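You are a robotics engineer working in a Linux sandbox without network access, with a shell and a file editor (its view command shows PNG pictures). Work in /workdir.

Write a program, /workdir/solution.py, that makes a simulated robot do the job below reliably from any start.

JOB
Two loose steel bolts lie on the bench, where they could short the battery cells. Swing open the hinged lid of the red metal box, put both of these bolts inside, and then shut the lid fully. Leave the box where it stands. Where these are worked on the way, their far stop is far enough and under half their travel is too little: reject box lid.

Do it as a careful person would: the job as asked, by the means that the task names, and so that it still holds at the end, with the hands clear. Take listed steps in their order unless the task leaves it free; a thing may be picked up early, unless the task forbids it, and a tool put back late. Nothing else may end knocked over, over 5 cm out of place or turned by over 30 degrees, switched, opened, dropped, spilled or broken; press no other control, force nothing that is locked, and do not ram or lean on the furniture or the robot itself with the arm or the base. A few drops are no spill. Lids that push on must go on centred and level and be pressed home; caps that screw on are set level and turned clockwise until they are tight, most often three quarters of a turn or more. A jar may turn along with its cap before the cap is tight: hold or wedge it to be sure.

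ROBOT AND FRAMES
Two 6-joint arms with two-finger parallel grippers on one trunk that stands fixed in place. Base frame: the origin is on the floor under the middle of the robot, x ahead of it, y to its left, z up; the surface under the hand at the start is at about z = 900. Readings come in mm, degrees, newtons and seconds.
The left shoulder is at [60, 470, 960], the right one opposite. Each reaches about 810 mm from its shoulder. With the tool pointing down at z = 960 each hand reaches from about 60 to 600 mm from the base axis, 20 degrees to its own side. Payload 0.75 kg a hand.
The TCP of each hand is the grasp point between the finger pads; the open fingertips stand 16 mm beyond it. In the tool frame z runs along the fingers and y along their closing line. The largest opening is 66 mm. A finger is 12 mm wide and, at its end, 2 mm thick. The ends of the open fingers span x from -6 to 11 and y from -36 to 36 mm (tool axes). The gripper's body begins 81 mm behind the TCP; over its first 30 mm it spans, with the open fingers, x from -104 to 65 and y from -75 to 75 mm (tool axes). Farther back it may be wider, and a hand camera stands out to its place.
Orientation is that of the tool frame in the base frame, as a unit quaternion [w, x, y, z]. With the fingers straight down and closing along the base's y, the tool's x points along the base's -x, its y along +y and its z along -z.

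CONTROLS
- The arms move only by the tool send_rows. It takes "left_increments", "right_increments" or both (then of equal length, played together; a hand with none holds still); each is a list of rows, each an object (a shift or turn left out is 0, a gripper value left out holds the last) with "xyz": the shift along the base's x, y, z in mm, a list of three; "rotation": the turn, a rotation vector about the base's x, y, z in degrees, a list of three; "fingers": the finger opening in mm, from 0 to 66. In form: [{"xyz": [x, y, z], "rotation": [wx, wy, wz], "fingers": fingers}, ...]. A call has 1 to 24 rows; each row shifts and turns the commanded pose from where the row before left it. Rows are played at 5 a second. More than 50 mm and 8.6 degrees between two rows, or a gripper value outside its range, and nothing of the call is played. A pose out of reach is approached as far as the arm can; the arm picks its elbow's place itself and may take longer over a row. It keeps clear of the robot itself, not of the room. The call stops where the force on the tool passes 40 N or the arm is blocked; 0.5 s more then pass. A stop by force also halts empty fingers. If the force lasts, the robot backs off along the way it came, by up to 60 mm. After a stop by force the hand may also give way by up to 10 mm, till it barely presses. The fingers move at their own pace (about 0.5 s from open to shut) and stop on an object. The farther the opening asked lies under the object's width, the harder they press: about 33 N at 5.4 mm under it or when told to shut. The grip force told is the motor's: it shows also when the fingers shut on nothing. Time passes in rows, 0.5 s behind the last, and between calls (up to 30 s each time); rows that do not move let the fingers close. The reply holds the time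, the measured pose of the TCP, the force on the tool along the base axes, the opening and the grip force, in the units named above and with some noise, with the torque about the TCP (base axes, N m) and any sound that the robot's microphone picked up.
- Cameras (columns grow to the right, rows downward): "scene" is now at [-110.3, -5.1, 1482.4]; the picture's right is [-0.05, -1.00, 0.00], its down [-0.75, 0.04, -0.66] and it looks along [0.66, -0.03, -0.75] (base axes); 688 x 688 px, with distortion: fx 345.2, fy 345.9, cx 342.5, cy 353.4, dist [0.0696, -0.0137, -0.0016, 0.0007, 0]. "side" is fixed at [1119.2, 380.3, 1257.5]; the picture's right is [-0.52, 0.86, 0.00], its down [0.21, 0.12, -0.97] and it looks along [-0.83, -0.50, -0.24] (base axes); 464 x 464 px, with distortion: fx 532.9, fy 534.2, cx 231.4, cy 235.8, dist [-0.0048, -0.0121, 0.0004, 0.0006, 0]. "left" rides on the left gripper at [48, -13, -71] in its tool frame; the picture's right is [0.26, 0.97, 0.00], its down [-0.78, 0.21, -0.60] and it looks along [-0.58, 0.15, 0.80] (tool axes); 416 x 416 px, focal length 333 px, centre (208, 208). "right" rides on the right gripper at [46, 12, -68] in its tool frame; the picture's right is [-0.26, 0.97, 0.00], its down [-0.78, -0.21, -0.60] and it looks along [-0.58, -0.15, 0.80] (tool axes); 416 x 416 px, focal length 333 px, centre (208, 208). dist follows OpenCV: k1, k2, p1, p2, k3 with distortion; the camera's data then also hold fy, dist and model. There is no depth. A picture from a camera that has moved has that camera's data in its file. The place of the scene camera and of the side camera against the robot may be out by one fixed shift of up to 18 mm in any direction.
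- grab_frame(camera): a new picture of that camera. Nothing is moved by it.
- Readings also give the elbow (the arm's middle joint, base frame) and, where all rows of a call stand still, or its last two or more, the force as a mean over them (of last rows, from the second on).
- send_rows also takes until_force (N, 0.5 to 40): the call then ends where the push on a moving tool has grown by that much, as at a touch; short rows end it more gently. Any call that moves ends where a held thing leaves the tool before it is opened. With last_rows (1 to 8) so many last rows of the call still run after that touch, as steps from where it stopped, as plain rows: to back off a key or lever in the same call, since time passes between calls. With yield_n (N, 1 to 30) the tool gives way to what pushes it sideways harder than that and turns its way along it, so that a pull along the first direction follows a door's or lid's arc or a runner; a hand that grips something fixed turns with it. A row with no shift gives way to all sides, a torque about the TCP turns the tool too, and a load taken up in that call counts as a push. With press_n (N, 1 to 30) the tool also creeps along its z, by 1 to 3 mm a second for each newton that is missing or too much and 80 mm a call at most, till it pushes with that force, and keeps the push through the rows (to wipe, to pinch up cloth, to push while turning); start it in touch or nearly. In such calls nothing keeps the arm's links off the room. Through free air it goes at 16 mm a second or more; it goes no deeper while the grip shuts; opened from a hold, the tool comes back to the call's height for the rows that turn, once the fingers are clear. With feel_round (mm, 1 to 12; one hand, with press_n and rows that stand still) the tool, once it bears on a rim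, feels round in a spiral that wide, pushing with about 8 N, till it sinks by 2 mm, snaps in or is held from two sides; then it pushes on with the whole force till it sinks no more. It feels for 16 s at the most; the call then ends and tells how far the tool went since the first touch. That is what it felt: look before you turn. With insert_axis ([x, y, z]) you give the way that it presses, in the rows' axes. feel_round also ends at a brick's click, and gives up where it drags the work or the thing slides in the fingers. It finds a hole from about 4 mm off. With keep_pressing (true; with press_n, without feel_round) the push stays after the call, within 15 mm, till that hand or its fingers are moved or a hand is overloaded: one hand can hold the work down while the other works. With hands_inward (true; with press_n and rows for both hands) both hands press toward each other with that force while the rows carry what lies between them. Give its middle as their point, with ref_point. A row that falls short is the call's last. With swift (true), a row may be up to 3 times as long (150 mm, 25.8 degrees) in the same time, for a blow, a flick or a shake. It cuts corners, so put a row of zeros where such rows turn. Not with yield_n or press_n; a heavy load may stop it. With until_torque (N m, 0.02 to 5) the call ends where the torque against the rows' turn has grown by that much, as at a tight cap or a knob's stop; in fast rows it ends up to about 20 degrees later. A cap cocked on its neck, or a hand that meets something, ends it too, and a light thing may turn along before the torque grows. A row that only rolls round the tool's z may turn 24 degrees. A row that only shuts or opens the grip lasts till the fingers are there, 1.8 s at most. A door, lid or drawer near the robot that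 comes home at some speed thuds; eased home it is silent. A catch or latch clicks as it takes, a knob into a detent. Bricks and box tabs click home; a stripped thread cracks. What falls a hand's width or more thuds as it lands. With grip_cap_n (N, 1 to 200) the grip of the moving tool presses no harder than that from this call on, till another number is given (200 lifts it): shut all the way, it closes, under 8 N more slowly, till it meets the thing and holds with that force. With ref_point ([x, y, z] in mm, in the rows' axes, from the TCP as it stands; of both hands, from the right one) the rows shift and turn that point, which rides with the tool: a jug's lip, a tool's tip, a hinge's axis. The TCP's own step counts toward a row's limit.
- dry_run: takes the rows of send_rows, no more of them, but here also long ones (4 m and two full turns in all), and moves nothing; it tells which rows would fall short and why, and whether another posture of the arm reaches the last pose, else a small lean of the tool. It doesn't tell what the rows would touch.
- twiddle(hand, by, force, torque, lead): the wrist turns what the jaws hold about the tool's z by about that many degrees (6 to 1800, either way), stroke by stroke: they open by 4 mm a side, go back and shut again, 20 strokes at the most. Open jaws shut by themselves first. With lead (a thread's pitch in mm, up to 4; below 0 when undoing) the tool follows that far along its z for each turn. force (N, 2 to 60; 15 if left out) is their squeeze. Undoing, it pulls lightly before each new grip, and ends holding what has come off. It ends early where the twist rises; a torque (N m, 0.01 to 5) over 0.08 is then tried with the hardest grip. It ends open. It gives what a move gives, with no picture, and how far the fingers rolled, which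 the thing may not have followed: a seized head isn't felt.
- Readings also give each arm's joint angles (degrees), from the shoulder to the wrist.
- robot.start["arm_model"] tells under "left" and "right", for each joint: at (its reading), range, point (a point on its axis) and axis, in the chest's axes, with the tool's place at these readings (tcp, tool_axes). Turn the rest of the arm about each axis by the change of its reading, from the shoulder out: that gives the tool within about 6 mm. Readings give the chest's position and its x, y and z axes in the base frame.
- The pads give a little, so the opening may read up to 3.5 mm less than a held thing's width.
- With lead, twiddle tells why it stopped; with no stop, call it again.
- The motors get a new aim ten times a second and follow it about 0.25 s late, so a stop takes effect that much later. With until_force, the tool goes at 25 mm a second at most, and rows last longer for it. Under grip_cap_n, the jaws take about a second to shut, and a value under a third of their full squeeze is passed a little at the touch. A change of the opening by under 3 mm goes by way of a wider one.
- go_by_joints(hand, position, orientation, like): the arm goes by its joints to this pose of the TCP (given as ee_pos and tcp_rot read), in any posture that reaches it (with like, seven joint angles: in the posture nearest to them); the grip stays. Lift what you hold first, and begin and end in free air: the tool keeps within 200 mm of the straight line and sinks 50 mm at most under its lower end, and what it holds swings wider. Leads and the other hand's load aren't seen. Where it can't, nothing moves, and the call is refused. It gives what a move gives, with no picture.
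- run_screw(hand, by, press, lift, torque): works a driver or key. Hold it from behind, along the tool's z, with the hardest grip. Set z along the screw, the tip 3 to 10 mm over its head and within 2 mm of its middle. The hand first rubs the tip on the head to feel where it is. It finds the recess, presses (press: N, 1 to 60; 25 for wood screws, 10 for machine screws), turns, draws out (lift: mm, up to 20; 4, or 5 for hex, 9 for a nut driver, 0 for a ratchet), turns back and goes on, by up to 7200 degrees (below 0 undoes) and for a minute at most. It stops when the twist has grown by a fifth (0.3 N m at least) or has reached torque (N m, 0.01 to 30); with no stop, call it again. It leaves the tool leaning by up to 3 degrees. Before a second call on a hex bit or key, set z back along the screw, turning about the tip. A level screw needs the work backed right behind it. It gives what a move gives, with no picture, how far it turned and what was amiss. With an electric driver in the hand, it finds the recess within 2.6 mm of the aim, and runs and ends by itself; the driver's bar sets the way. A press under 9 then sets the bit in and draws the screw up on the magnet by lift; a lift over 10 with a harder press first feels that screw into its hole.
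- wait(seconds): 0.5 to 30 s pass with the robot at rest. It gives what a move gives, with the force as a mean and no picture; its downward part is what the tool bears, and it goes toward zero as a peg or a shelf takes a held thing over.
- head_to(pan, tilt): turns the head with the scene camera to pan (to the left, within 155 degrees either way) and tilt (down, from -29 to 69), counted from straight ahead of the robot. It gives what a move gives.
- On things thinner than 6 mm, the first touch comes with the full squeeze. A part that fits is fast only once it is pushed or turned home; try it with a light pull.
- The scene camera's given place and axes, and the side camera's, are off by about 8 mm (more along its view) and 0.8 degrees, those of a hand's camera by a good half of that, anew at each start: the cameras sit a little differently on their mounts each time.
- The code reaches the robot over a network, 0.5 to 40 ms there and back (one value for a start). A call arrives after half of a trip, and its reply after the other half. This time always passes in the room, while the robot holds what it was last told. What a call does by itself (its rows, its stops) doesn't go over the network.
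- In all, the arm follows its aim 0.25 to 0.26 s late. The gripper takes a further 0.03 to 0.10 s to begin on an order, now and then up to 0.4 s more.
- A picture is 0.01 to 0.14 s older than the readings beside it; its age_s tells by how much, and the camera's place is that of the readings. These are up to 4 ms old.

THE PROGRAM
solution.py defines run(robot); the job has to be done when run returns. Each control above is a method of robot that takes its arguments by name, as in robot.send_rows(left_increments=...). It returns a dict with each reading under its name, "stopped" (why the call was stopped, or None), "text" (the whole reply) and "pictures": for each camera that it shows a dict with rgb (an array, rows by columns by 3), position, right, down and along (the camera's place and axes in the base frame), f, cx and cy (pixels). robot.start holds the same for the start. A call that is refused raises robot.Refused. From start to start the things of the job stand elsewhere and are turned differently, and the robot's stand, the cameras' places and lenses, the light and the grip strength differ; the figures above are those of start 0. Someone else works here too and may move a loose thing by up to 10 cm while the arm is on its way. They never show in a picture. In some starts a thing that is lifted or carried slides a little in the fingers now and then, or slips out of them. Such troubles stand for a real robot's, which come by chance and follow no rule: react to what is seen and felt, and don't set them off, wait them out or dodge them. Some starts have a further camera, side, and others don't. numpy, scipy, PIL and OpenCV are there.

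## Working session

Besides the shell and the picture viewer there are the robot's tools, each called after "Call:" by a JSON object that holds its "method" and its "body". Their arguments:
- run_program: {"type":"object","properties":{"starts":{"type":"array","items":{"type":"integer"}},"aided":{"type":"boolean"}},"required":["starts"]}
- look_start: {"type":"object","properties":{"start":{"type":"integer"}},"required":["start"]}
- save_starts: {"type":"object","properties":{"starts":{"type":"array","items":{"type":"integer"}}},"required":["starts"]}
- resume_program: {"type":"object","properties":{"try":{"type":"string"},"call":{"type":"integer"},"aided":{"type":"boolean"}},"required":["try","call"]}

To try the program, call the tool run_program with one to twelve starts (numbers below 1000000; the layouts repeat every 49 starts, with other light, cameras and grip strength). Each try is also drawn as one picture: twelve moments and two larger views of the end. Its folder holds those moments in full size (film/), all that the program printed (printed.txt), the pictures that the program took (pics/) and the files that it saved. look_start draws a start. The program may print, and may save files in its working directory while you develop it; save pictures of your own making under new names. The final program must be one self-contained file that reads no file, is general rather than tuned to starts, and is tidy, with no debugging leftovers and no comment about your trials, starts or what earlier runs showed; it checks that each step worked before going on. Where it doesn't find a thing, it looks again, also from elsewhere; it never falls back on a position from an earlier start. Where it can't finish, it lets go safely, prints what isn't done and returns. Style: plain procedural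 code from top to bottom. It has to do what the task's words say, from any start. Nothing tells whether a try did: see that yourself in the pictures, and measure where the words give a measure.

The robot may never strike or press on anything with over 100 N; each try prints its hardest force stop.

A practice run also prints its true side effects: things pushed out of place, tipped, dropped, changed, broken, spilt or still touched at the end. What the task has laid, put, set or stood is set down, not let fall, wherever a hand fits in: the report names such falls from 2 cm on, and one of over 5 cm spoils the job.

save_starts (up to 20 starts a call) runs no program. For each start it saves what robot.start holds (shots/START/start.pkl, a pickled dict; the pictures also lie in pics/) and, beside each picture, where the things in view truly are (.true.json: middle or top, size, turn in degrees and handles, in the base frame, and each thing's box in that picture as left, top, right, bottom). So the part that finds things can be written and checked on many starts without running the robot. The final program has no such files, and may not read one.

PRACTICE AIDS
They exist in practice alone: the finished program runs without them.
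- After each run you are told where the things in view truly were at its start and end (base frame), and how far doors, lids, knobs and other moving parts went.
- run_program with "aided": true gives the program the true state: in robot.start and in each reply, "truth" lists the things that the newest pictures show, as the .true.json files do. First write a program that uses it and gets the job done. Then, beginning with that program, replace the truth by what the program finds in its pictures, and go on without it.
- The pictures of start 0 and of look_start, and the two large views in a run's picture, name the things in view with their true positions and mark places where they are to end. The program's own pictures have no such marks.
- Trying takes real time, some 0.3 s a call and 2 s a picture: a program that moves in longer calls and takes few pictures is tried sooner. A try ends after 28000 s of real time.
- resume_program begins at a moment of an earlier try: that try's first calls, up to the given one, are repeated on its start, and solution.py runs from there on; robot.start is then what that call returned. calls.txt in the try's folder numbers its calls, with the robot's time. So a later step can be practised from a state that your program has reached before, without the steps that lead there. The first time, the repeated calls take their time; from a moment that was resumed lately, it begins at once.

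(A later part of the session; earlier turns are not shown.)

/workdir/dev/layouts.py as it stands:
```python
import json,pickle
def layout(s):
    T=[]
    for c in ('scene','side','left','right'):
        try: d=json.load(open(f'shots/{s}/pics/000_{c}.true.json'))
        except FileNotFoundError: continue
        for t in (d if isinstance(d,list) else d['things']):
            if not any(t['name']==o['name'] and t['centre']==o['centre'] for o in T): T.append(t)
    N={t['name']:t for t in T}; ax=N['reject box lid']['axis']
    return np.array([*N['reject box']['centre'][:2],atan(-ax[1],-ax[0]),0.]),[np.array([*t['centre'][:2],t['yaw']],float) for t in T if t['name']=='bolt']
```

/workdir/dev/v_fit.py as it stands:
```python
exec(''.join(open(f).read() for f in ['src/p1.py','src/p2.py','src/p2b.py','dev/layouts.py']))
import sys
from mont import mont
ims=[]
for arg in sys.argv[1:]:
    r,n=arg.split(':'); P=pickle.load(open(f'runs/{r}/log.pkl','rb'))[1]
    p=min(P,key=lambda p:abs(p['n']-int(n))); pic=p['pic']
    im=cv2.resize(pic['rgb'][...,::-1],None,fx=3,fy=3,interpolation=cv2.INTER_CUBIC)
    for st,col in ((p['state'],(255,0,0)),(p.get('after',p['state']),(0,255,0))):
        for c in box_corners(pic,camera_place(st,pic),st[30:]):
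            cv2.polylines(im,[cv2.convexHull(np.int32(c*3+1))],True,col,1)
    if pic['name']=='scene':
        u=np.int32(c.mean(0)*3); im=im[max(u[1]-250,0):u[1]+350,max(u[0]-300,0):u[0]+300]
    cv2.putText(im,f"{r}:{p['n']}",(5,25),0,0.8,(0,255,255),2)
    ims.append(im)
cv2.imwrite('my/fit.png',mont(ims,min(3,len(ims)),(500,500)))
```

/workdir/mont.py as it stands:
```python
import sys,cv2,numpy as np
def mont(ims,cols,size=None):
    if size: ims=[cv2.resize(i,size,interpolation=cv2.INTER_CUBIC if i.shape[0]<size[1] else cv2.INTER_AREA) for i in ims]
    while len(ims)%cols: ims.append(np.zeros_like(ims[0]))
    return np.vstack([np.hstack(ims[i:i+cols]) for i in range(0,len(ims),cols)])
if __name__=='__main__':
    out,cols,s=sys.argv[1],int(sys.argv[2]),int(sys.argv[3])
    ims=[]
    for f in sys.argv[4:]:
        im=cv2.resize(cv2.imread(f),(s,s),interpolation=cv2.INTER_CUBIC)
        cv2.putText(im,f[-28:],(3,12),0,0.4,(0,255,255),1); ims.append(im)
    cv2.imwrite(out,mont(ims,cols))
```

Call:
{"method": "run_program", "body": {"starts": [7,45,3,44,16,41], "aided": true}}

```text
start 7: the program ran to its end; ended at 553 s after 221 calls; force stops 2, the hardest at 40 N; side effects: bolt was let fall 4 cm into its place; picture: runs/010_start7/film.png
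truly, at the start (base frame, mm): reject box lid middle [608.0, -110.0, 965.0], turned to -0.0 degrees (shut 0.0, open 105.0); bolt middle [573.0, 17.0, 909.0], turned -22.0 degrees; reject box middle [607.0, -113.0, 930.0], turned 153.0 degrees; bolt middle [430.0, 239.0, 909.0], turned 65.0 degrees; cleaning sponge middle [575.0, -315.0, 916.0]
truly, at the end (base frame, mm): reject box lid middle [603.0, -113.0, 965.0], turned to -0.0 degrees (shut 0.0, open 105.0); bolt middle [620.0, -103.0, 913.0], turned 32.0 degrees; reject box middle [602.0, -116.0, 930.0], turned 153.0 degrees; bolt middle [593.0, -136.0, 913.0], turned 7.0 degrees; cleaning sponge middle [575.0, -315.0, 916.0]; mode dial middle [660.0, -485.0, 962.0], turned to -0.0 degrees (shut -55.0, open 55.0); start button middle [650.0, -553.0, 955.0], slid to -0.0 (shut 0.0, open 4.0); air valve middle [652.0, 550.0, 954.0], turned to 0.0 degrees (shut 90.0, open 0.0); contact arm middle [726.0, -400.0, 1075.0], turned to 108.0 degrees (shut 0.0, open 108.0); bench scale tare button middle [544.0, -745.0, 919.0], slid to -0.0 (shut 0.0, open 2.0); upper bench drawer middle [395.0, 350.0, 745.0], slid to 0.0 (shut 0.0, open 290.0); cell analyser middle [685.0, -470.0, 961.0], turned -90.0 degrees
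truly, parts that move: reject box lid turns from 0 (shut) to 105 (open) degrees: -0 at the start, -0 to 105 on the way, -0 at the end; air valve turns from 90 (shut) to 0 (open) degrees: 0 at the start, 0 to 0 on the way, 0 at the end; upper bench drawer slides from 0 (shut) to 290 (open) mm: 0 at the start, 0 to 0 on the way, 0 at the end; mode dial turns from -55 (shut) to 55 (open) degrees: -0 at the start, -0 to -0 on the way, -0 at the end; start button slides from 0 (shut) to 4 (open) mm: -0 at the start, -0 to -0 on the way, -0 at the end; contact arm turns from 0 (shut) to 108 (open) degrees: 108 at the start, 108 to 108 on the way, 108 at the end; bench scale tare button slides from 0 (shut) to 2 (open) mm: -0 at the start, -0 to -0 on the way, -0 at the end; spray bottle trigger turns from 0 (shut) to 20 (open) degrees: -0 at the start, -0 to -0 on the way, -0 at the end
Trouble: the grip on the bolt is too weak.
Both bolts are in the box and the lid is shut.
NOTES badfit 7 right 0.52; badfit 11 right 0.53; STOP 128 send_rows stopped in row 5 (left hand): the force on the tool passed its limit at 40 N (the readings are from after the stop); the commanded pose is now the measured one; STOP 131 send_rows stopped in row 1 (left hand): the force on the tool passed its limit at 40 N (the readings are from after the stop); the commanded pose is now the measured one cpu 73

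start 45: the program ran to its end; ended at 361 s after 140 calls; force stops 0; side effects: none; picture: runs/010_start45/film.png
truly, at the start (base frame, mm): reject box lid middle [594.0, -16.0, 965.0], turned to -0.0 degrees (shut 0.0, open 105.0); bolt middle [557.0, 299.0, 909.0], turned -178.0 degrees; reject box middle [592.0, -18.0, 930.0], turned 124.0 degrees; bolt middle [464.0, 51.0, 909.0], turned -57.0 degrees; bench scale tare button middle [644.0, -645.0, 919.0], slid to -0.0 (shut 0.0, open 2.0)
truly, at the end (base frame, mm): reject box lid middle [586.0, -19.0, 965.0], turned to -0.0 degrees (shut 0.0, open 105.0); bolt middle [585.0, -4.0, 913.0], turned -60.0 degrees; reject box middle [583.0, -21.0, 930.0], turned 123.0 degrees; bolt middle [578.0, -26.0, 913.0], turned -62.0 degrees
truly, parts that move: reject box lid turns from 0 (shut) to 105 (open) degrees: -0 at the start, -0 to 105 on the way, -0 at the end; bench scale tare button slides from 0 (shut) to 2 (open) mm: -0 at the start, -0 to -0 on the way, -0 at the end; contact arm turns from 0 (shut) to 108 (open) degrees: 108 at the start, 108 to 108 on the way, 108 at the end; mode dial turns from -55 (shut) to 55 (open) degrees: -0 at the start, -0 to -0 on the way, -0 at the end; start button slides from 0 (shut) to 4 (open) mm: -0 at the start, -0 to -0 on the way, -0 at the end; analyser power switch turns from 9 (shut) to -9 (open) degrees: 9 at the start, 9 to 9 on the way, 9 at the end; upper bench drawer slides from 0 (shut) to 290 (open) mm: 0 at the start, 0 to 0 on the way, 0 at the end; air valve turns from 90 (shut) to 0 (open) degrees: 0 at the start, 0 to 0 on the way, 0 at the end
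Both bolts are in the box and the lid is shut.
NOTES badfit 16 right 0.51; badfit 24 right 0.58; badfit 29 right 0.53 cpu 54

start 3: the program ran to its end; ended at 316 s after 122 calls; force stops 0; side effects: none; picture: runs/010_start3/film.png
truly, at the start (base frame, mm): reject box lid middle [526.0, 43.0, 965.0], turned to -0.0 degrees (shut 0.0, open 105.0); bolt middle [499.0, 159.0, 909.0], turned -43.0 degrees; reject box middle [527.0, 40.0, 930.0], turned -157.0 degrees; bolt middle [277.0, 180.0, 909.0], turned -170.0 degrees; bench scale tare button middle [544.0, -645.0, 919.0], slid to -0.0 (shut 0.0, open 2.0); start button middle [650.0, -453.0, 955.0], slid to -0.0 (shut 0.0, open 4.0); mode dial middle [660.0, -385.0, 962.0], turned to -0.0 degrees (shut -55.0, open 55.0); bench scale middle [630.0, -590.0, 909.0], turned -90.0 degrees; cleaning sponge middle [575.0, -215.0, 916.0]; analyser power switch middle [702.0, -453.0, 956.0], turned to 9.0 degrees (shut 9.0, open -9.0)
truly, at the end (base frame, mm): reject box lid middle [524.0, 37.0, 965.0], turned to -0.0 degrees (shut 0.0, open 105.0); bolt middle [517.0, 3.0, 918.0], turned 24.0 degrees; reject box middle [526.0, 35.0, 930.0], turned -157.0 degrees; bolt middle [528.0, 28.0, 913.0], turned -72.0 degrees; bench scale tare button middle [544.0, -645.0, 919.0], slid to -0.0 (shut 0.0, open 2.0); start button middle [650.0, -453.0, 955.0], slid to -0.0 (shut 0.0, open 4.0); mode dial middle [660.0, -385.0, 962.0], turned to -0.0 degrees (shut -55.0, open 55.0); upper bench drawer middle [395.0, 450.0, 745.0], slid to 0.0 (shut 0.0, open 290.0); bench scale middle [630.0, -590.0, 909.0], turned -90.0 degrees; air valve middle [652.0, 650.0, 954.0], turned to 0.0 degrees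 (shut 90.0, open 0.0)
truly, parts that move: reject box lid turns from 0 (shut) to 105 (open) degrees: -0 at the start, -0 to 105 on the way, -0 at the end; bench scale tare button slides from 0 (shut) to 2 (open) mm: -0 at the start, -0 to -0 on the way, -0 at the end; start button slides from 0 (shut) to 4 (open) mm: -0 at the start, -0 to -0 on the way, -0 at the end; mode dial turns from -55 (shut) to 55 (open) degrees: -0 at the start, -0 to -0 on the way, -0 at the end; analyser power switch turns from 9 (shut) to -9 (open) degrees: 9 at the start, 9 to 9 on the way, 9 at the end; upper bench drawer slides from 0 (shut) to 290 (open) mm: 0 at the start, 0 to 0 on the way, 0 at the end; air valve turns from 90 (shut) to 0 (open) degrees: 0 at the start, 0 to 0 on the way, 0 at the end; contact arm turns from 0 (shut) to 108 (open) degrees: 108 at the start, 108 to 108 on the way, 108 at the end
Both bolts are in the box and the lid is shut.
NOTES  cpu 51

start 44: the program ran to its end; ended at 584 s after 204 calls; force stops 9, the hardest at 40 N; side effects: reject box was pushed out of place; picture: runs/010_start44/film.png
truly, at the start (base frame, mm): reject box lid middle [574.0, -56.0, 965.0], turned to -0.0 degrees (shut 0.0, open 105.0); bolt middle [509.0, 143.0, 909.0], turned -101.0 degrees; reject box middle [576.0, -54.0, 930.0], turned -43.0 degrees; bolt middle [303.0, 188.0, 909.0], turned -83.0 degrees; bench scale tare button middle [544.0, -645.0, 919.0], slid to -0.0 (shut 0.0, open 2.0); bench scale middle [630.0, -590.0, 909.0], turned -90.0 degrees
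truly, at the end (base frame, mm): reject box lid middle [637.0, 51.0, 965.0], turned to -0.0 degrees (shut 0.0, open 105.0); bolt middle [648.0, 77.0, 911.0], turned -24.0 degrees; reject box middle [639.0, 53.0, 930.0], turned -46.0 degrees; bolt middle [657.0, 36.0, 911.0], turned -101.0 degrees; bench scale tare button middle [544.0, -645.0, 919.0], slid to -0.0 (shut 0.0, open 2.0); start button middle [650.0, -453.0, 955.0], slid to -0.0 (shut 0.0, open 4.0); mode dial middle [660.0, -385.0, 962.0], turned to -0.0 degrees (shut -55.0, open 55.0); upper bench drawer middle [395.0, 450.0, 745.0], slid to 0.0 (shut 0.0, open 290.0); bench scale middle [630.0, -590.0, 909.0], turned -90.0 degrees; air valve middle [652.0, 650.0, 954.0], turned to 0.0 degrees (shut 90.0, open 0.0)
truly, parts that move: reject box lid turns from 0 (shut) to 105 (open) degrees: -0 at the start, -0 to 105 on the way, -0 at the end; bench scale tare button slides from 0 (shut) to 2 (open) mm: -0 at the start, -0 to -0 on the way, -0 at the end; upper bench drawer slides from 0 (shut) to 290 (open) mm: 0 at the start, 0 to 0 on the way, 0 at the end; start button slides from 0 (shut) to 4 (open) mm: -0 at the start, -0 to -0 on the way, -0 at the end; mode dial turns from -55 (shut) to 55 (open) degrees: -0 at the start, -0 to -0 on the way, -0 at the end; analyser power switch turns from 9 (shut) to -9 (open) degrees: 9 at the start, 9 to 9 on the way, 9 at the end; air valve turns from 90 (shut) to 0 (open) degrees: 0 at the start, 0 to 0 on the way, 0 at the end; contact arm turns from 0 (shut) to 108 (open) degrees: 108 at the start, 108 to 108 on the way, 108 at the end
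Trouble: the left arm was stopped: stopped in row 8 (left hand): the force on the tool passed its limit at 40 N (the readings are from after the stop); the commanded pose is now the measured one.
Trouble: the lid did not stay open.
Trouble: the left arm was stopped: stopped in row 11 (left hand): the force on the tool passed its limit at 40 N (the readings are from after the stop); the commanded pose is now the measured one.
Both bolts are in the box and the lid is shut.
NOTES STOP 57 send_rows stopped in row 5 (left hand): the force on the tool passed its limit at 40 N (the readings are from after the stop); the commanded pose is now the measured one; STOP 59 send_rows stopped in row 8 (left hand): the force on the tool passed its limit at 40 N (the readings are from after the stop); the commanded pose is now the measured one; STOP 61 send_rows stopped in row 8 (left hand): the force on the tool passed its limit at 40 N (the readings are from after the stop); the commanded pose is now the measured one; STOP 63 send_rows stopped in row 6 (left hand): the force on th cpu 104

start 16: the program ran to its end; ended at 473 s after 192 calls; force stops 1, the hardest at 40 N; side effects: none; picture: runs/010_start16/film.png
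truly, at the start (base frame, mm): reject box lid middle [577.0, -31.0, 965.0], turned to -0.0 degrees (shut 0.0, open 105.0); bolt middle [597.0, 97.0, 909.0], turned -23.0 degrees; reject box middle [574.0, -30.0, 930.0], turned 70.0 degrees; bolt middle [375.0, 56.0, 909.0], turned -166.0 degrees
truly, at the end (base frame, mm): reject box lid middle [574.0, -32.0, 965.0], turned to -0.0 degrees (shut 0.0, open 105.0); bolt middle [587.0, -30.0, 922.0], turned 114.0 degrees; reject box middle [572.0, -31.0, 930.0], turned 70.0 degrees; bolt middle [590.0, -30.0, 911.0], turned -41.0 degrees; bench scale tare button middle [594.0, -695.0, 919.0], slid to -0.0 (shut 0.0, open 2.0); upper bench drawer middle [445.0, 400.0, 745.0], slid to 0.0 (shut 0.0, open 290.0)
truly, parts that move: reject box lid turns from 0 (shut) to 105 (open) degrees: -0 at the start, -0 to 105 on the way, -0 at the end; upper bench drawer slides from 0 (shut) to 290 (open) mm: 0 at the start, 0 to 0 on the way, 0 at the end; bench scale tare button slides from 0 (shut) to 2 (open) mm: -0 at the start, -0 to -0 on the way, -0 at the end; start button slides from 0 (shut) to 4 (open) mm: -0 at the start, -0 to -0 on the way, -0 at the end; contact arm turns from 0 (shut) to 108 (open) degrees: 108 at the start, 108 to 108 on the way, 108 at the end; mode dial turns from -55 (shut) to 55 (open) degrees: -0 at the start, -0 to -0 on the way, -0 at the end; analyser power switch turns from 9 (shut) to -9 (open) degrees: 9 at the start, 9 to 9 on the way, 9 at the end; spray bottle trigger turns from 0 (shut) to 20 (open) degrees: -0 at the start, -0 to -0 on the way, -0 at the end
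Trouble: the grip on the bolt is too weak.
Both bolts are in the box and the lid is shut.
NOTES STOP 117 send_rows stopped in row 1 (right hand): the force on the tool passed its limit at 40 N (the readings are from after the stop); the commanded pose is now the measured one cpu 68

start 41: the program ran to its end; ended at 424 s after 175 calls; force stops 0; side effects: none; picture: runs/010_start41/film.png
truly, at the start (base frame, mm): reject box lid middle [614.0, -25.0, 965.0], turned to -0.0 degrees (shut 0.0, open 105.0); bolt middle [542.0, 228.0, 909.0], turned 159.0 degrees; reject box middle [613.0, -22.0, 930.0], turned 11.0 degrees; bolt middle [377.0, 46.0, 909.0], turned 118.0 degrees; cleaning sponge middle [575.0, -215.0, 916.0]
truly, at the end (base frame, mm): reject box lid middle [610.0, -19.0, 965.0], turned to -0.0 degrees (shut 0.0, open 105.0); bolt middle [617.0, -4.0, 921.0], turned -16.0 degrees; reject box middle [609.0, -16.0, 930.0], turned 10.0 degrees; bolt middle [622.0, -1.0, 913.0], turned 82.0 degrees; bench scale tare button middle [544.0, -645.0, 919.0], slid to -0.0 (shut 0.0, open 2.0); start button middle [650.0, -453.0, 955.0], slid to -0.0 (shut 0.0, open 4.0); mode dial middle [660.0, -385.0, 962.0], turned to -0.0 degrees (shut -55.0, open 55.0); upper bench drawer middle [395.0, 450.0, 745.0], slid to 0.0 (shut 0.0, open 290.0); bench scale middle [630.0, -590.0, 909.0], turned -90.0 degrees; cleaning sponge middle [575.0, -215.0, 916.0]; air valve middle [652.0, 650.0, 954.0], turned to 0.0 degrees (shut 90.0, open 0.0)
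truly, parts that move: reject box lid turns from 0 (shut) to 105 (open) degrees: -0 at the start, -0 to 105 on the way, -0 at the end; upper bench drawer slides from 0 (shut) to 290 (open) mm: 0 at the start, 0 to 0 on the way, 0 at the end; air valve turns from 90 (shut) to 0 (open) degrees: 0 at the start, 0 to 0 on the way, 0 at the end; bench scale tare button slides from 0 (shut) to 2 (open) mm: -0 at the start, -0 to -0 on the way, -0 at the end; start button slides from 0 (shut) to 4 (open) mm: -0 at the start, -0 to -0 on the way, -0 at the end; mode dial turns from -55 (shut) to 55 (open) degrees: -0 at the start, -0 to -0 on the way, -0 at the end; analyser power switch turns from 9 (shut) to -9 (open) degrees: 9 at the start, 9 to 9 on the way, 9 at the end; contact arm turns from 0 (shut) to 108 (open) degrees: 108 at the start, 108 to 108 on the way, 108 at the end
Both bolts are in the box and the lid is shut.
NOTES badfit 169 right 0.52 cpu 60
```

```bash
cd /workdir; sort -n /tmp/a0 /tmp/a1 | awk 'NF>2'; cat > dev/d.sh <<'EOF'
# usage: d.sh run fromcall tocall
awk -v a=$2 -v b=$3 '/^  [0-9]+ t/{n=$1} n>=a && n<=b' runs/$1/detail.txt | grep -vE "^(left|right|chest|head|time|plan_pick|stopped|stops so|handle|plan_stow|plan_lid)" | sed -E 's/\[ +/[/g; s/  +/ /g; s/send_rows stopped in //; s/\(the readings.*//' | cut -c1-${4:-175}
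EOF
grep -m4 "^plan_lid" runs/010_start44/detail.txt; bash dev/d.sh 010_start44 44 80 150
```

```text
7 rg2/51 rg2/31 rg2/30 rg2/24 rg2/40
9 lg4/28 lg4/29 lg6/44 lg5/35 lg3/19
10 rF9/1 rF10/1 rF10/1 rF9/1 rF10/1
11 rg8/5 rg5/1 rg6/2 rg9/5 rg7/3
13 rg4/2 rg5/3 rg4/2 rg3/1 rg4/2
14 lg5/1 lg6/2 lg5/1 lg5/1 lg5/1
15 lF10/1 lF10/3 lF10/1 lF11/2 lF11/2
16 rg3/18 rg3/18 rg3/17 rg2/15 rg2/15
17 rg8/8 rg10/8 rg8/8 rg8/6 rg8/7
18 rg4/1 rg4/1 rg5/1 rg5/1 rg4/1
21 rF9/1 rF9/1 rF9/1 rF9/1 rF9/1
22 lg9/1 lg8/2 lg9/2 lg8/2 lg6/2
27 rg7/1 rg8/1 rg7/1 rg7/1 rg4/1
28 rg5/2 rg8/3 rg6/2 rg5/2 rg6/3
30 rF13/5 rF13/5 rF12/2 rF12/2 rF13/5
31 rF9/1 rF10/3 rF9/2 rF9/2 rF10/3
34 rF15/4 lg19/6 rF16/4 lg30/5 rF13/3
37 lg5/1 lg5/1 lg5/2 lg5/1 lg5/1
38 rg5/4 rg5/2 rg6/5 rg5/7 rg6/3
39 rF12/2 rF12/2 rF12/2 rF12/2 rF12/2
41 lg7/16 lg10/18 lg7/14 lg7/17 lg8/18
43 lF10/5 lF10/1 lF9/1 lF9/1 lF10/1
44 lg12/10 lg11/14 lg15/14 lg24/12 lg10/7
45 rg3/29 rg3/24 rg4/27 lg4/26 rg3/26
plan_lid left False 13.6 [-22.2 -65.3 -114.9 -58.0 -2.3 -0.8 8.0] 0.8s
plan_lid left True 892.5 [43.4 55.0 35.6 -35.0 -9.3 -0.2 -6.0] 0.3s
plan_lid right False 1277.7 [-22.7 3.2 10.0 -18.9 -12.0 -0.8 -8.3] 0.5s
plan_lid right True 274.0 [45.2 36.8 46.0 -12.0 -0.8 -0.6 -6.0] 0.7s
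 44 t121.0 l n16 p[548 -54 1014] err[-0.8 0.9 3.6] q[44 42 55 28 25 -5] F[-8 8 1] w28.0 g0.1 lid-0 olt[509, 143, 909]-101 box[576, -54, 930]-43 olt[30
stray (np.int64(0), np.uint64(1078))
 46 t122.3 l n3 p[549 -55 1008] err[-0.5 0.7 -2.1] q[44 42 54 27 26 -4] F[-18 18 -3] w28.0 g0.0 lid-0 olt[509, 143, 909]-101 box[576, -54, 930]-43 olt
 47 t123.9 l n5 p[561 -68 999] err[1.7 1.5 -2.8] q[44 48 45 24 28 0] F[-21 18 -4] w28.0 g0.1 lid-0 olt[509, 143, 909]-101 box[576, -54, 930]-43 olt[30
 48 t125.0 l n3 p[559 -71 999] err[-0.7 -1.0 -2.5] q[44 48 45 24 28 -1] F[14 -12 -1] w28.0 g0.1 lid-0 olt[509, 143, 909]-101 box[576, -54, 930]-43 olt
 49 t126.9 l n7 p[565 -79 995] err[0.4 -1.0 -0.0] q[44 52 39 22 30 2] F[-22 20 -3] w28.0 g0.0 lid-0 olt[509, 143, 909]-101 box[576, -54, 930]-43 olt[3
 50 t129.9 l n6 p[565 -80 994] err[0.4 -1.5 -0.5] q[44 52 39 22 30 2] F[0 1 4] w7.5 g20.1 lid-0 olt[509, 143, 909]-101 box[576, -54, 930]-43 olt[303, 
 54 t150.6 l n93 p[654 19 1037] err[-1.9 -1.8 4.2] q[26 64 35 117 49 -3] F[3 -3 4] w7.5 g20.8 lid102 olt[509, 143, 909]-101 box[577, -51, 930]-43 olt[
 55 t152.4 l n5 p[655 20 1036] err[-0.9 -0.5 3.2] q[26 64 35 118 49 -3] F[5 -2 4] w28.6 g0.0 lid105 olt[509, 143, 909]-101 box[577, -51, 930]-43 olt[3
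 56 t155.3 l n12 p[645 48 1019] err[-0.0 -1.9 -7.4] q[24 58 50 121 54 -11] F[26 -13 -6] w28.6 g0.0 lid105 olt[509, 143, 909]-101 box[577, -51, 930]-43
!! STOP 57 row 5 (left hand): the force on the tool passed its limit at 40 N 
 58 t157.7 l n36 p[641 51 1050] err[345.6 -410.6 -104.6] q[24 54 52 122 55 -12] F[5 -3 -2] w28.8 g0.3 lid91 olt[509, 143, 909]-101 box[586, -38, 930]-
!! STOP 59 row 8 (left hand): the force on the tool passed its limit at 40 N 
 60 t160.4 l n77 p[640 48 1056] err[345.0 -413.5 -98.3] q[24 54 51 122 54 -11] F[-6 3 0] w28.4 g0.5 lid86 olt[509, 143, 909]-101 box[596, -23, 930]-47
!! STOP 61 row 8 (left hand): the force on the tool passed its limit at 40 N 
 62 t163.3 l n152 p[641 50 1056] err[345.5 -412.0 -98.1] q[24 54 51 121 54 -11] F[2 -1 -1] w28.6 g0.1 lid80 olt[509, 143, 909]-101 box[598, -20, 930]-
!! PRINT Trouble: the left arm was stopped: stopped in row 8 (left hand): the force on the tool passed its limit at 40 N 
!! STOP 63 row 6 (left hand): the force on the tool passed its limit at 40 N 
heard: thud
 64 t165.8 l n21 p[618 63 1064] err[322.9 -399.8 -89.9] q[22 49 54 110 59 -10] F[13 -6 -2] w28.2 g0.0 lid-0 olt[509, 143, 909]-101 box[595, -8, 930]-3
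 66 t175.7 l n44 p[300 473 1164] err[-0.6 0.4 1.9] q[0 -20 90 0 109 0] F[11 0 8] w28.2 g0.1 lid-0 olt[509, 143, 909]-101 box[595, -8, 930]-39 olt[303,
fit scene q1.00 box [597.1 -6.3 -40.3 -0.0] err [9.9 -12.1 -3.7 -0.4 0.1 -0.1] lid-0 olt[509, 143, 909]-101 box[595, -8, 930]-39 olt[303, 188, 909]-83
fit scene q1.00 box [597.1 -6.3 -40.2 -0.0] err [9.9 -12.1 -3.7 -0.4 0.1 -0.1] lid-0 olt[509, 143, 909]-101 box[595, -8, 930]-39 olt[303, 188, 909]-83
fit scene q1.00 box [597.0 -6.3 -40.3 -0.0] err [9.9 -12.1 -3.7 -0.4 0.1 -0.1] lid-0 olt[509, 143, 909]-101 box[595, -8, 930]-39 olt[303, 188, 909]-83
fit scene q1.00 box [597.1 -6.4 -40.2 -0.0] err [9.9 -12.1 -3.7 -0.4 0.1 -0.1] lid-0 olt[509, 143, 909]-101 box[595, -8, 930]-39 olt[303, 188, 909]-83
bolts scene [(0.98, [296, 189, 90]), (0.96, [506, 147, 72]), (0.43, [758, 324, 354]), (0.31, [752, -273, 174])] lid-0 olt[509, 143, 909]-101 box[595, 
 68 t192.7 l n18 p[520 69 1087] err[-0.2 -0.9 -2.1] q[34 25 62 29 54 81] F[-16 11 -5] w63.4 g0.1 lid-0 olt[509, 143, 909]-101 box[595, -8, 930]-39 olt
fit left q0.99 box [597.4 -6.8 -39.5 0.0] err [0.4 0.2 0.3 -2.0 -0.3 0.3 0.5 2.7 1.8 0.0 0.1 -0.0] lid-0 olt[509, 143, 909]-101 box[595, -8, 930]-39 o
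 72 t200.6 l n15 p[566 -16 1017] err[-0.1 -1.5 2.0] q[42 42 48 7 38 5] F[-20 17 -5] w28.8 g0.1 lid-0 olt[509, 143, 909]-101 box[595, -8, 930]-39 olt[3
stray (np.int64(0), np.uint64(1081))
 74 t202.4 l n5 p[576 -27 1004] err[-0.6 -0.3 0.5] q[42 47 42 7 40 5] F[-21 20 -5] w28.8 g0.0 lid-0 olt[509, 143, 909]-101 box[595, -8, 930]-39 olt[30
 75 t204.3 l n7 p[582 -32 997] err[-0.4 1.0 2.0] q[42 50 37 6 42 5] F[-23 21 -6] w28.8 g0.2 lid-0 olt[509, 143, 909]-101 box[595, -8, 930]-39 olt[303,
 76 t207.1 l n6 p[583 -32 997] err[0.1 0.6 2.1] q[42 50 37 6 42 5] F[-4 6 3] w7.4 g16.0 lid-0 olt[509, 143, 909]-101 box[595, -8, 930]-40 olt[303, 188
```

```bash
cd /workdir && for r in 010_start7 010_start16; do grep -B5 -A2 "too weak" runs/$r/detail.txt | sed -E 's/\[ +/[/g; s/  +/ /g'| cut -c1-190; done; bash dev/d.sh 010_start7 122 134 190; bash dev/d.sh 010_start16 112 120 190;  python3 dev/v_fit.py 010_start7:7 010_start7:11 010_start45:16 010_start45:24 010_start45:29 010_start41:169
```

```text
chest axes: [[1.0, 0.0, 0.0], [0.0, 1.0, 0.0], [0.0, 0.0, 1.0]]
head pan, tilt: [0.0, 48.0]
stops so far: 2, the hardest at 40 N
stopped in row 1 (left hand): the force on the tool passed its limit at 40 N (the readings are from after the stop); the commanded pose is now the measured one
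 132 t339.9 l n6 p[426 236 917] err[-1.0 0.8 4.6] q[35 19 93 -4 67 -76] F[-7 5 -3] w11.9 g0.1 lid105 olt[620, -101, 913]32 box[604, -113, 930]153 olt[428, 240, 909]75
!! PRINT Trouble: the grip on the bolt is too weak.
 133 t341.6 l n5 p[426 236 917] err[0.0 0.0 0.0] q[35 19 93 -4 67 -76] F[-4 5 -4] w27.7 g0.1 lid105 olt[620, -101, 913]32 box[604, -113, 930]153 olt[429, 239, 909]73
 134 t344.6 l n12 p[428 235 992] err[0.5 -0.7 -0.5] q[35 9 92 -4 67 -75] F[1 -1 -8] w27.7 g0.1 lid105 olt[620, -101, 913]32 box[604, -113, 930]153 olt[429, 239, 909]73
chest axes: [[1.0, 0.0, 0.0], [0.0, 1.0, 0.0], [0.0, 0.0, 1.0]]
head pan, tilt: [0.0, 48.0]
stops so far: 1, the hardest at 40 N
stopped in row 1 (right hand): the force on the tool passed its limit at 40 N (the readings are from after the stop); the commanded pose is now the measured one
 118 t304.0 r n6 p[372 -111 918] err[-6.1 -1.3 6.5] q[43 21 92 16 59 116] F[-5 -4 -2] w12.1 g0.0 lid105 olt[371, -105, 909]-86 box[571, -31, 930]70 olt[590, -30, 911]-41t60
!! PRINT Trouble: the grip on the bolt is too weak.
 119 t305.7 r n5 p[372 -112 918] err[-0.1 -0.4 -0.1] q[43 21 92 16 59 116] F[-1 -1 -2] w27.6 g0.0 lid105 olt[370, -105, 909]-86 box[571, -31, 930]70 olt[590, -30, 911]-41t60
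 120 t308.6 r n12 p[382 -108 986] err[2.2 0.5 -0.6] q[43 13 91 15 58 116] F[2 3 -8] w27.6 g0.0 lid105 olt[370, -105, 909]-86 box[571, -31, 930]70 olt[590, -30, 911]-41t60
 122 t326.0 l n15 p[409 238 1002] err[0.7 -0.7 -1.6] q[42 13 86 -17 82 -82] F[-11 11 -3] w66.1 g0.0 lid105 olt[620, -101, 913]32 box[604, -113, 930]153 olt[430, 239, 909]65
bolts left [(0.97, [429, 241, 72]), (0.12, [420, 241, 246]), (0.05, [438, 241, 66]), (0.04, [357, 190, 66])] lid105 olt[620, -101, 913]32 box[604, -113, 930]153 olt[430, 239, 909]65
 125 t329.2 l n6 p[429 236 992] err[1.6 0.5 -0.3] q[35 9 92 -4 67 -75] F[14 -11 1] w47.9 g0.1 lid105 olt[620, -101, 913]32 box[604, -113, 930]153 olt[430, 239, 909]65
 126 t331.5 l n9 p[427 236 929] err[-0.4 0.8 -1.9] q[35 17 93 -4 66 -75] F[-2 0 4] w47.9 g0.0 lid105 olt[620, -101, 913]32 box[604, -113, 930]153 olt[430, 239, 909]65
 127 t333.1 l n5 p[427 237 917] err[0.6 1.0 4.3] q[35 18 93 -4 66 -75] F[-8 7 9] w47.9 g0.0 lid105 olt[620, -101, 913]32 box[604, -113, 930]153 olt[430, 239, 909]65
!! STOP 128 row 5 (left hand): the force on the tool passed its limit at 40 N 
 129 t336.0 l n5 p[423 238 917] err[-4.0 2.6 4.4] q[35 18 93 -4 67 -75] F[5 -3 2] w22.9 g0.1 lid105 olt[620, -101, 913]32 box[604, -113, 930]153 olt[428, 240, 909]68
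 130 t338.3 l n6 p[425 237 917] err[-1.3 1.4 4.4] q[35 19 93 -4 67 -76] F[-14 8 11] w20.2 g4.5 lid105 olt[620, -101, 913]32 box[604, -113, 930]153 olt[428, 240, 909]68
!! STOP 131 row 1 (left hand): the force on the tool passed its limit at 40 N 
 132 t339.9 l n6 p[426 236 917] err[-1.0 0.8 4.6] q[35 19 93 -4 67 -76] F[-7 5 -3] w11.9 g0.1 lid105 olt[620, -101, 913]32 box[604, -113, 930]153 olt[428, 240, 909]75
!! PRINT Trouble: the grip on the bolt is too weak.
 133 t341.6 l n5 p[426 236 917] err[0.0 0.0 0.0] q[35 19 93 -4 67 -76] F[-4 5 -4] w27.7 g0.1 lid105 olt[620, -101, 913]32 box[604, -113, 930]153 olt[429, 239, 909]73
 134 t344.6 l n12 p[428 235 992] err[0.5 -0.7 -0.5] q[35 9 92 -4 67 -75] F[1 -1 -8] w27.7 g0.1 lid105 olt[620, -101, 913]32 box[604, -113, 930]153 olt[429, 239, 909]73
 113 t296.9 r n6 p[380 -110 987] err[-0.5 -1.2 0.5] q[43 12 92 15 58 116] F[0 1 6] w47.4 g0.1 lid105 olt[375, -105, 909]-85 box[571, -31, 930]70 olt[590, -30, 911]-41t60
 114 t299.2 r n9 p[379 -111 928] err[-0.7 -1.7 -1.4] q[43 20 92 16 58 115] F[-5 -5 2] w47.4 g0.1 lid105 olt[375, -105, 909]-85 box[571, -31, 930]70 olt[590, -30, 911]-41t60
 115 t300.9 r n5 p[379 -112 918] err[0.2 -2.0 6.1] q[43 21 92 16 58 115] F[-6 -6 10] w47.7 g0.4 lid105 olt[375, -105, 909]-85 box[571, -31, 930]70 olt[590, -30, 911]-41t60
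 116 t302.6 r n5 p[373 -111 918] err[-5.2 -1.1 6.1] q[43 21 92 16 59 116] F[-8 -7 18] w20.6 g7.4 lid105 olt[375, -105, 909]-85 box[571, -31, 930]70 olt[590, -30, 911]-41t60
!! STOP 117 row 1 (right hand): the force on the tool passed its limit at 40 N 
 118 t304.0 r n6 p[372 -111 918] err[-6.1 -1.3 6.5] q[43 21 92 16 59 116] F[-5 -4 -2] w12.1 g0.0 lid105 olt[371, -105, 909]-86 box[571, -31, 930]70 olt[590, -30, 911]-41t60
!! PRINT Trouble: the grip on the bolt is too weak.
 119 t305.7 r n5 p[372 -112 918] err[-0.1 -0.4 -0.1] q[43 21 92 16 59 116] F[-1 -1 -2] w27.6 g0.0 lid105 olt[370, -105, 909]-86 box[571, -31, 930]70 olt[590, -30, 911]-41t60
 120 t308.6 r n12 p[382 -108 986] err[2.2 0.5 -0.6] q[43 13 91 15 58 116] F[2 3 -8] w27.6 g0.0 lid105 olt[370, -105, 909]-86 box[571, -31, 930]70 olt[590, -30, 911]-41t60
```

View /workdir/my/fit.png

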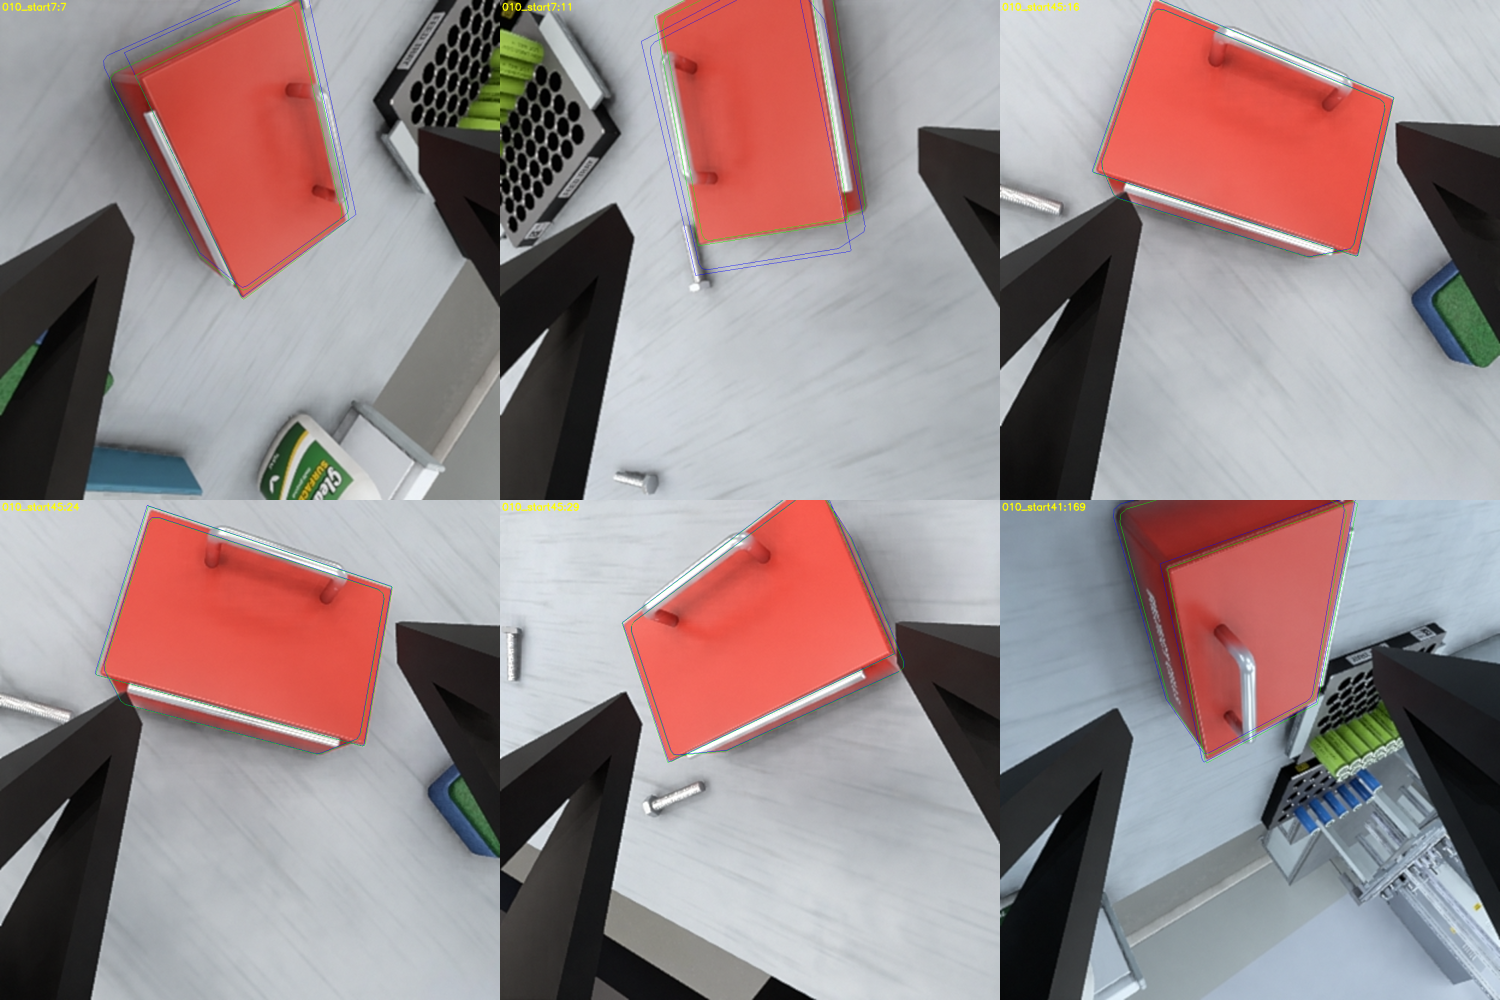

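```bash
cd /workdir && grep -n -B1 -A7 "^plan_stow" runs/010_start7/detail.txt | sed -E 's/\[ +/[/g; s/  +/ /g; s/^[0-9]+[-:]//' | grep -v plan_pick | grep -B1 -A1 -E "w8\.[0-9]" | cut -c1-175 | tail -32; grep -h "^handle" runs/010_start45/detail.txt | tr '\n' ' '
```

```text
--
 100 t266.6 r n11 p[345 -34 990] err[0.2 1.2 1.0] q[56 28 65 0 79 0] F[4 6 -4] w8.4 g27.4 lid105 olt[349, -32, 981]-126t7 box[606, -115, 930]154 olt[430, 239, 909]65
plan_stow right 25.0 [-0.1 -14.4 12.3 -156.3 22.1 31.4 28.4] 2.1s
 102 t275.5 r n27 p[584 -103 1053] err[3.9 0.4 -0.2] q[43 44 34 -30 73 -164] F[-24 -23 -12] w8.4 g27.7 lid105 olt[595, -103, 1046]37t46 box[606, -115, 930]154 olt[430, 239, 90
stray (np.int64(0), np.uint64(1616))
 104 t276.9 r n3 p[581 -101 1054] err[0.7 2.9 1.3] q[43 43 35 -30 73 -163] F[27 24 8] w8.4 g27.9 lid105 olt[592, -101, 1047]36t46 box[606, -115, 930]154 olt[430, 239, 909]65
 105 t278.0 r n3 p[581 -102 1055] err[1.1 1.7 2.4] q[43 43 36 -30 72 -163] F[26 27 9] w8.4 g27.7 lid105 olt[592, -102, 1049]36t46 box[606, -115, 930]154 olt[430, 239, 909]65
 106 t279.2 r n3 p[581 -104 1054] err[0.7 -0.7 1.3] q[43 42 37 -30 72 -163] F[26 26 10] w8.4 g28.1 lid105 olt[591, -104, 1048]37t46 box[606, -115, 930]154 olt[430, 239, 909]65
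 107 t281.7 r n9 p[595 -98 991] err[0.3 2.7 3.6] q[42 50 34 -29 72 -164] F[-20 -17 -6] w8.4 g28.2 lid105 olt[606, -99, 983]37t42 box[606, -115, 930]154 olt[430, 239, 909]65
 108 t282.9 r n3 p[597 -101 990] err[1.5 -0.7 3.0] q[42 50 33 -30 72 -164] F[-3 -4 1] w8.4 g28.2 lid105 olt[607, -102, 983]37t42 box[606, -115, 930]154 olt[430, 239, 909]65
--
--
--
 177 t447.4 r n11 p[320 5 989] err[0.1 0.7 -2.5] q[60 24 73 1 64 0] F[8 13 0] w8.3 g28.1 lid105 olt[620, -101, 913]32 box[604, -113, 930]153 olt[325, 7, 979]-122t7
plan_stow right 44.2 [3.9 4.0 26.6 -153.7 33.4 28.7 0.0] 1.6s
 179 t455.9 r n28 p[589 -116 1047] err[6.0 0.5 -1.2] q[44 45 35 -39 75 -166] F[-23 -22 -11] w8.3 g27.9 lid105 olt[620, -101, 913]32 box[604, -113, 930]153 olt[601, -119, 1039]
stray (np.int64(0), np.uint64(1564))
 181 t457.3 r n3 p[586 -116 1043] err[2.9 0.9 -4.4] q[44 45 36 -39 75 -166] F[24 22 4] w8.3 g27.8 lid105 olt[620, -101, 913]32 box[604, -113, 930]153 olt[598, -118, 1037]54t57
 182 t458.4 r n3 p[584 -116 1044] err[0.8 0.6 -4.1] q[44 45 36 -39 75 -166] F[9 8 -3] w8.3 g28.1 lid105 olt[620, -101, 913]32 box[604, -113, 930]153 olt[596, -117, 1037]54t57
 183 t459.6 r n3 p[583 -114 1045] err[0.1 2.8 -2.3] q[44 45 36 -38 75 -166] F[1 -1 -8] w8.3 g27.9 lid105 olt[620, -101, 913]32 box[604, -113, 930]153 olt[595, -116, 1039]54t57
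 184 t461.5 r n7 p[587 -111 995] err[0.6 2.5 0.9] q[44 50 35 -39 76 -167] F[-23 -25 -7] w8.3 g27.8 lid105 olt[620, -101, 913]32 box[604, -113, 930]153 olt[599, -113, 987]54t54
 185 t463.9 r n9 p[587 -109 961] err[-0.3 3.9 3.1] q[44 52 36 -38 76 -166] F[-16 -15 -2] w8.3 g27.9 lid105 olt[620, -101, 913]32 box[604, -113, 930]153 olt[599, -111, 954]53t5
handle 0.0 handle 0.0 handle 0.0 handle 0.0 handle 0.0 handle 0.0 handle 0.0 handle 0.0 handle 0.0 handle 1.0 handle 1.0 handle 0.0 handle 0.71 handle 0.0 handle 0.76 handle 0.0 
```

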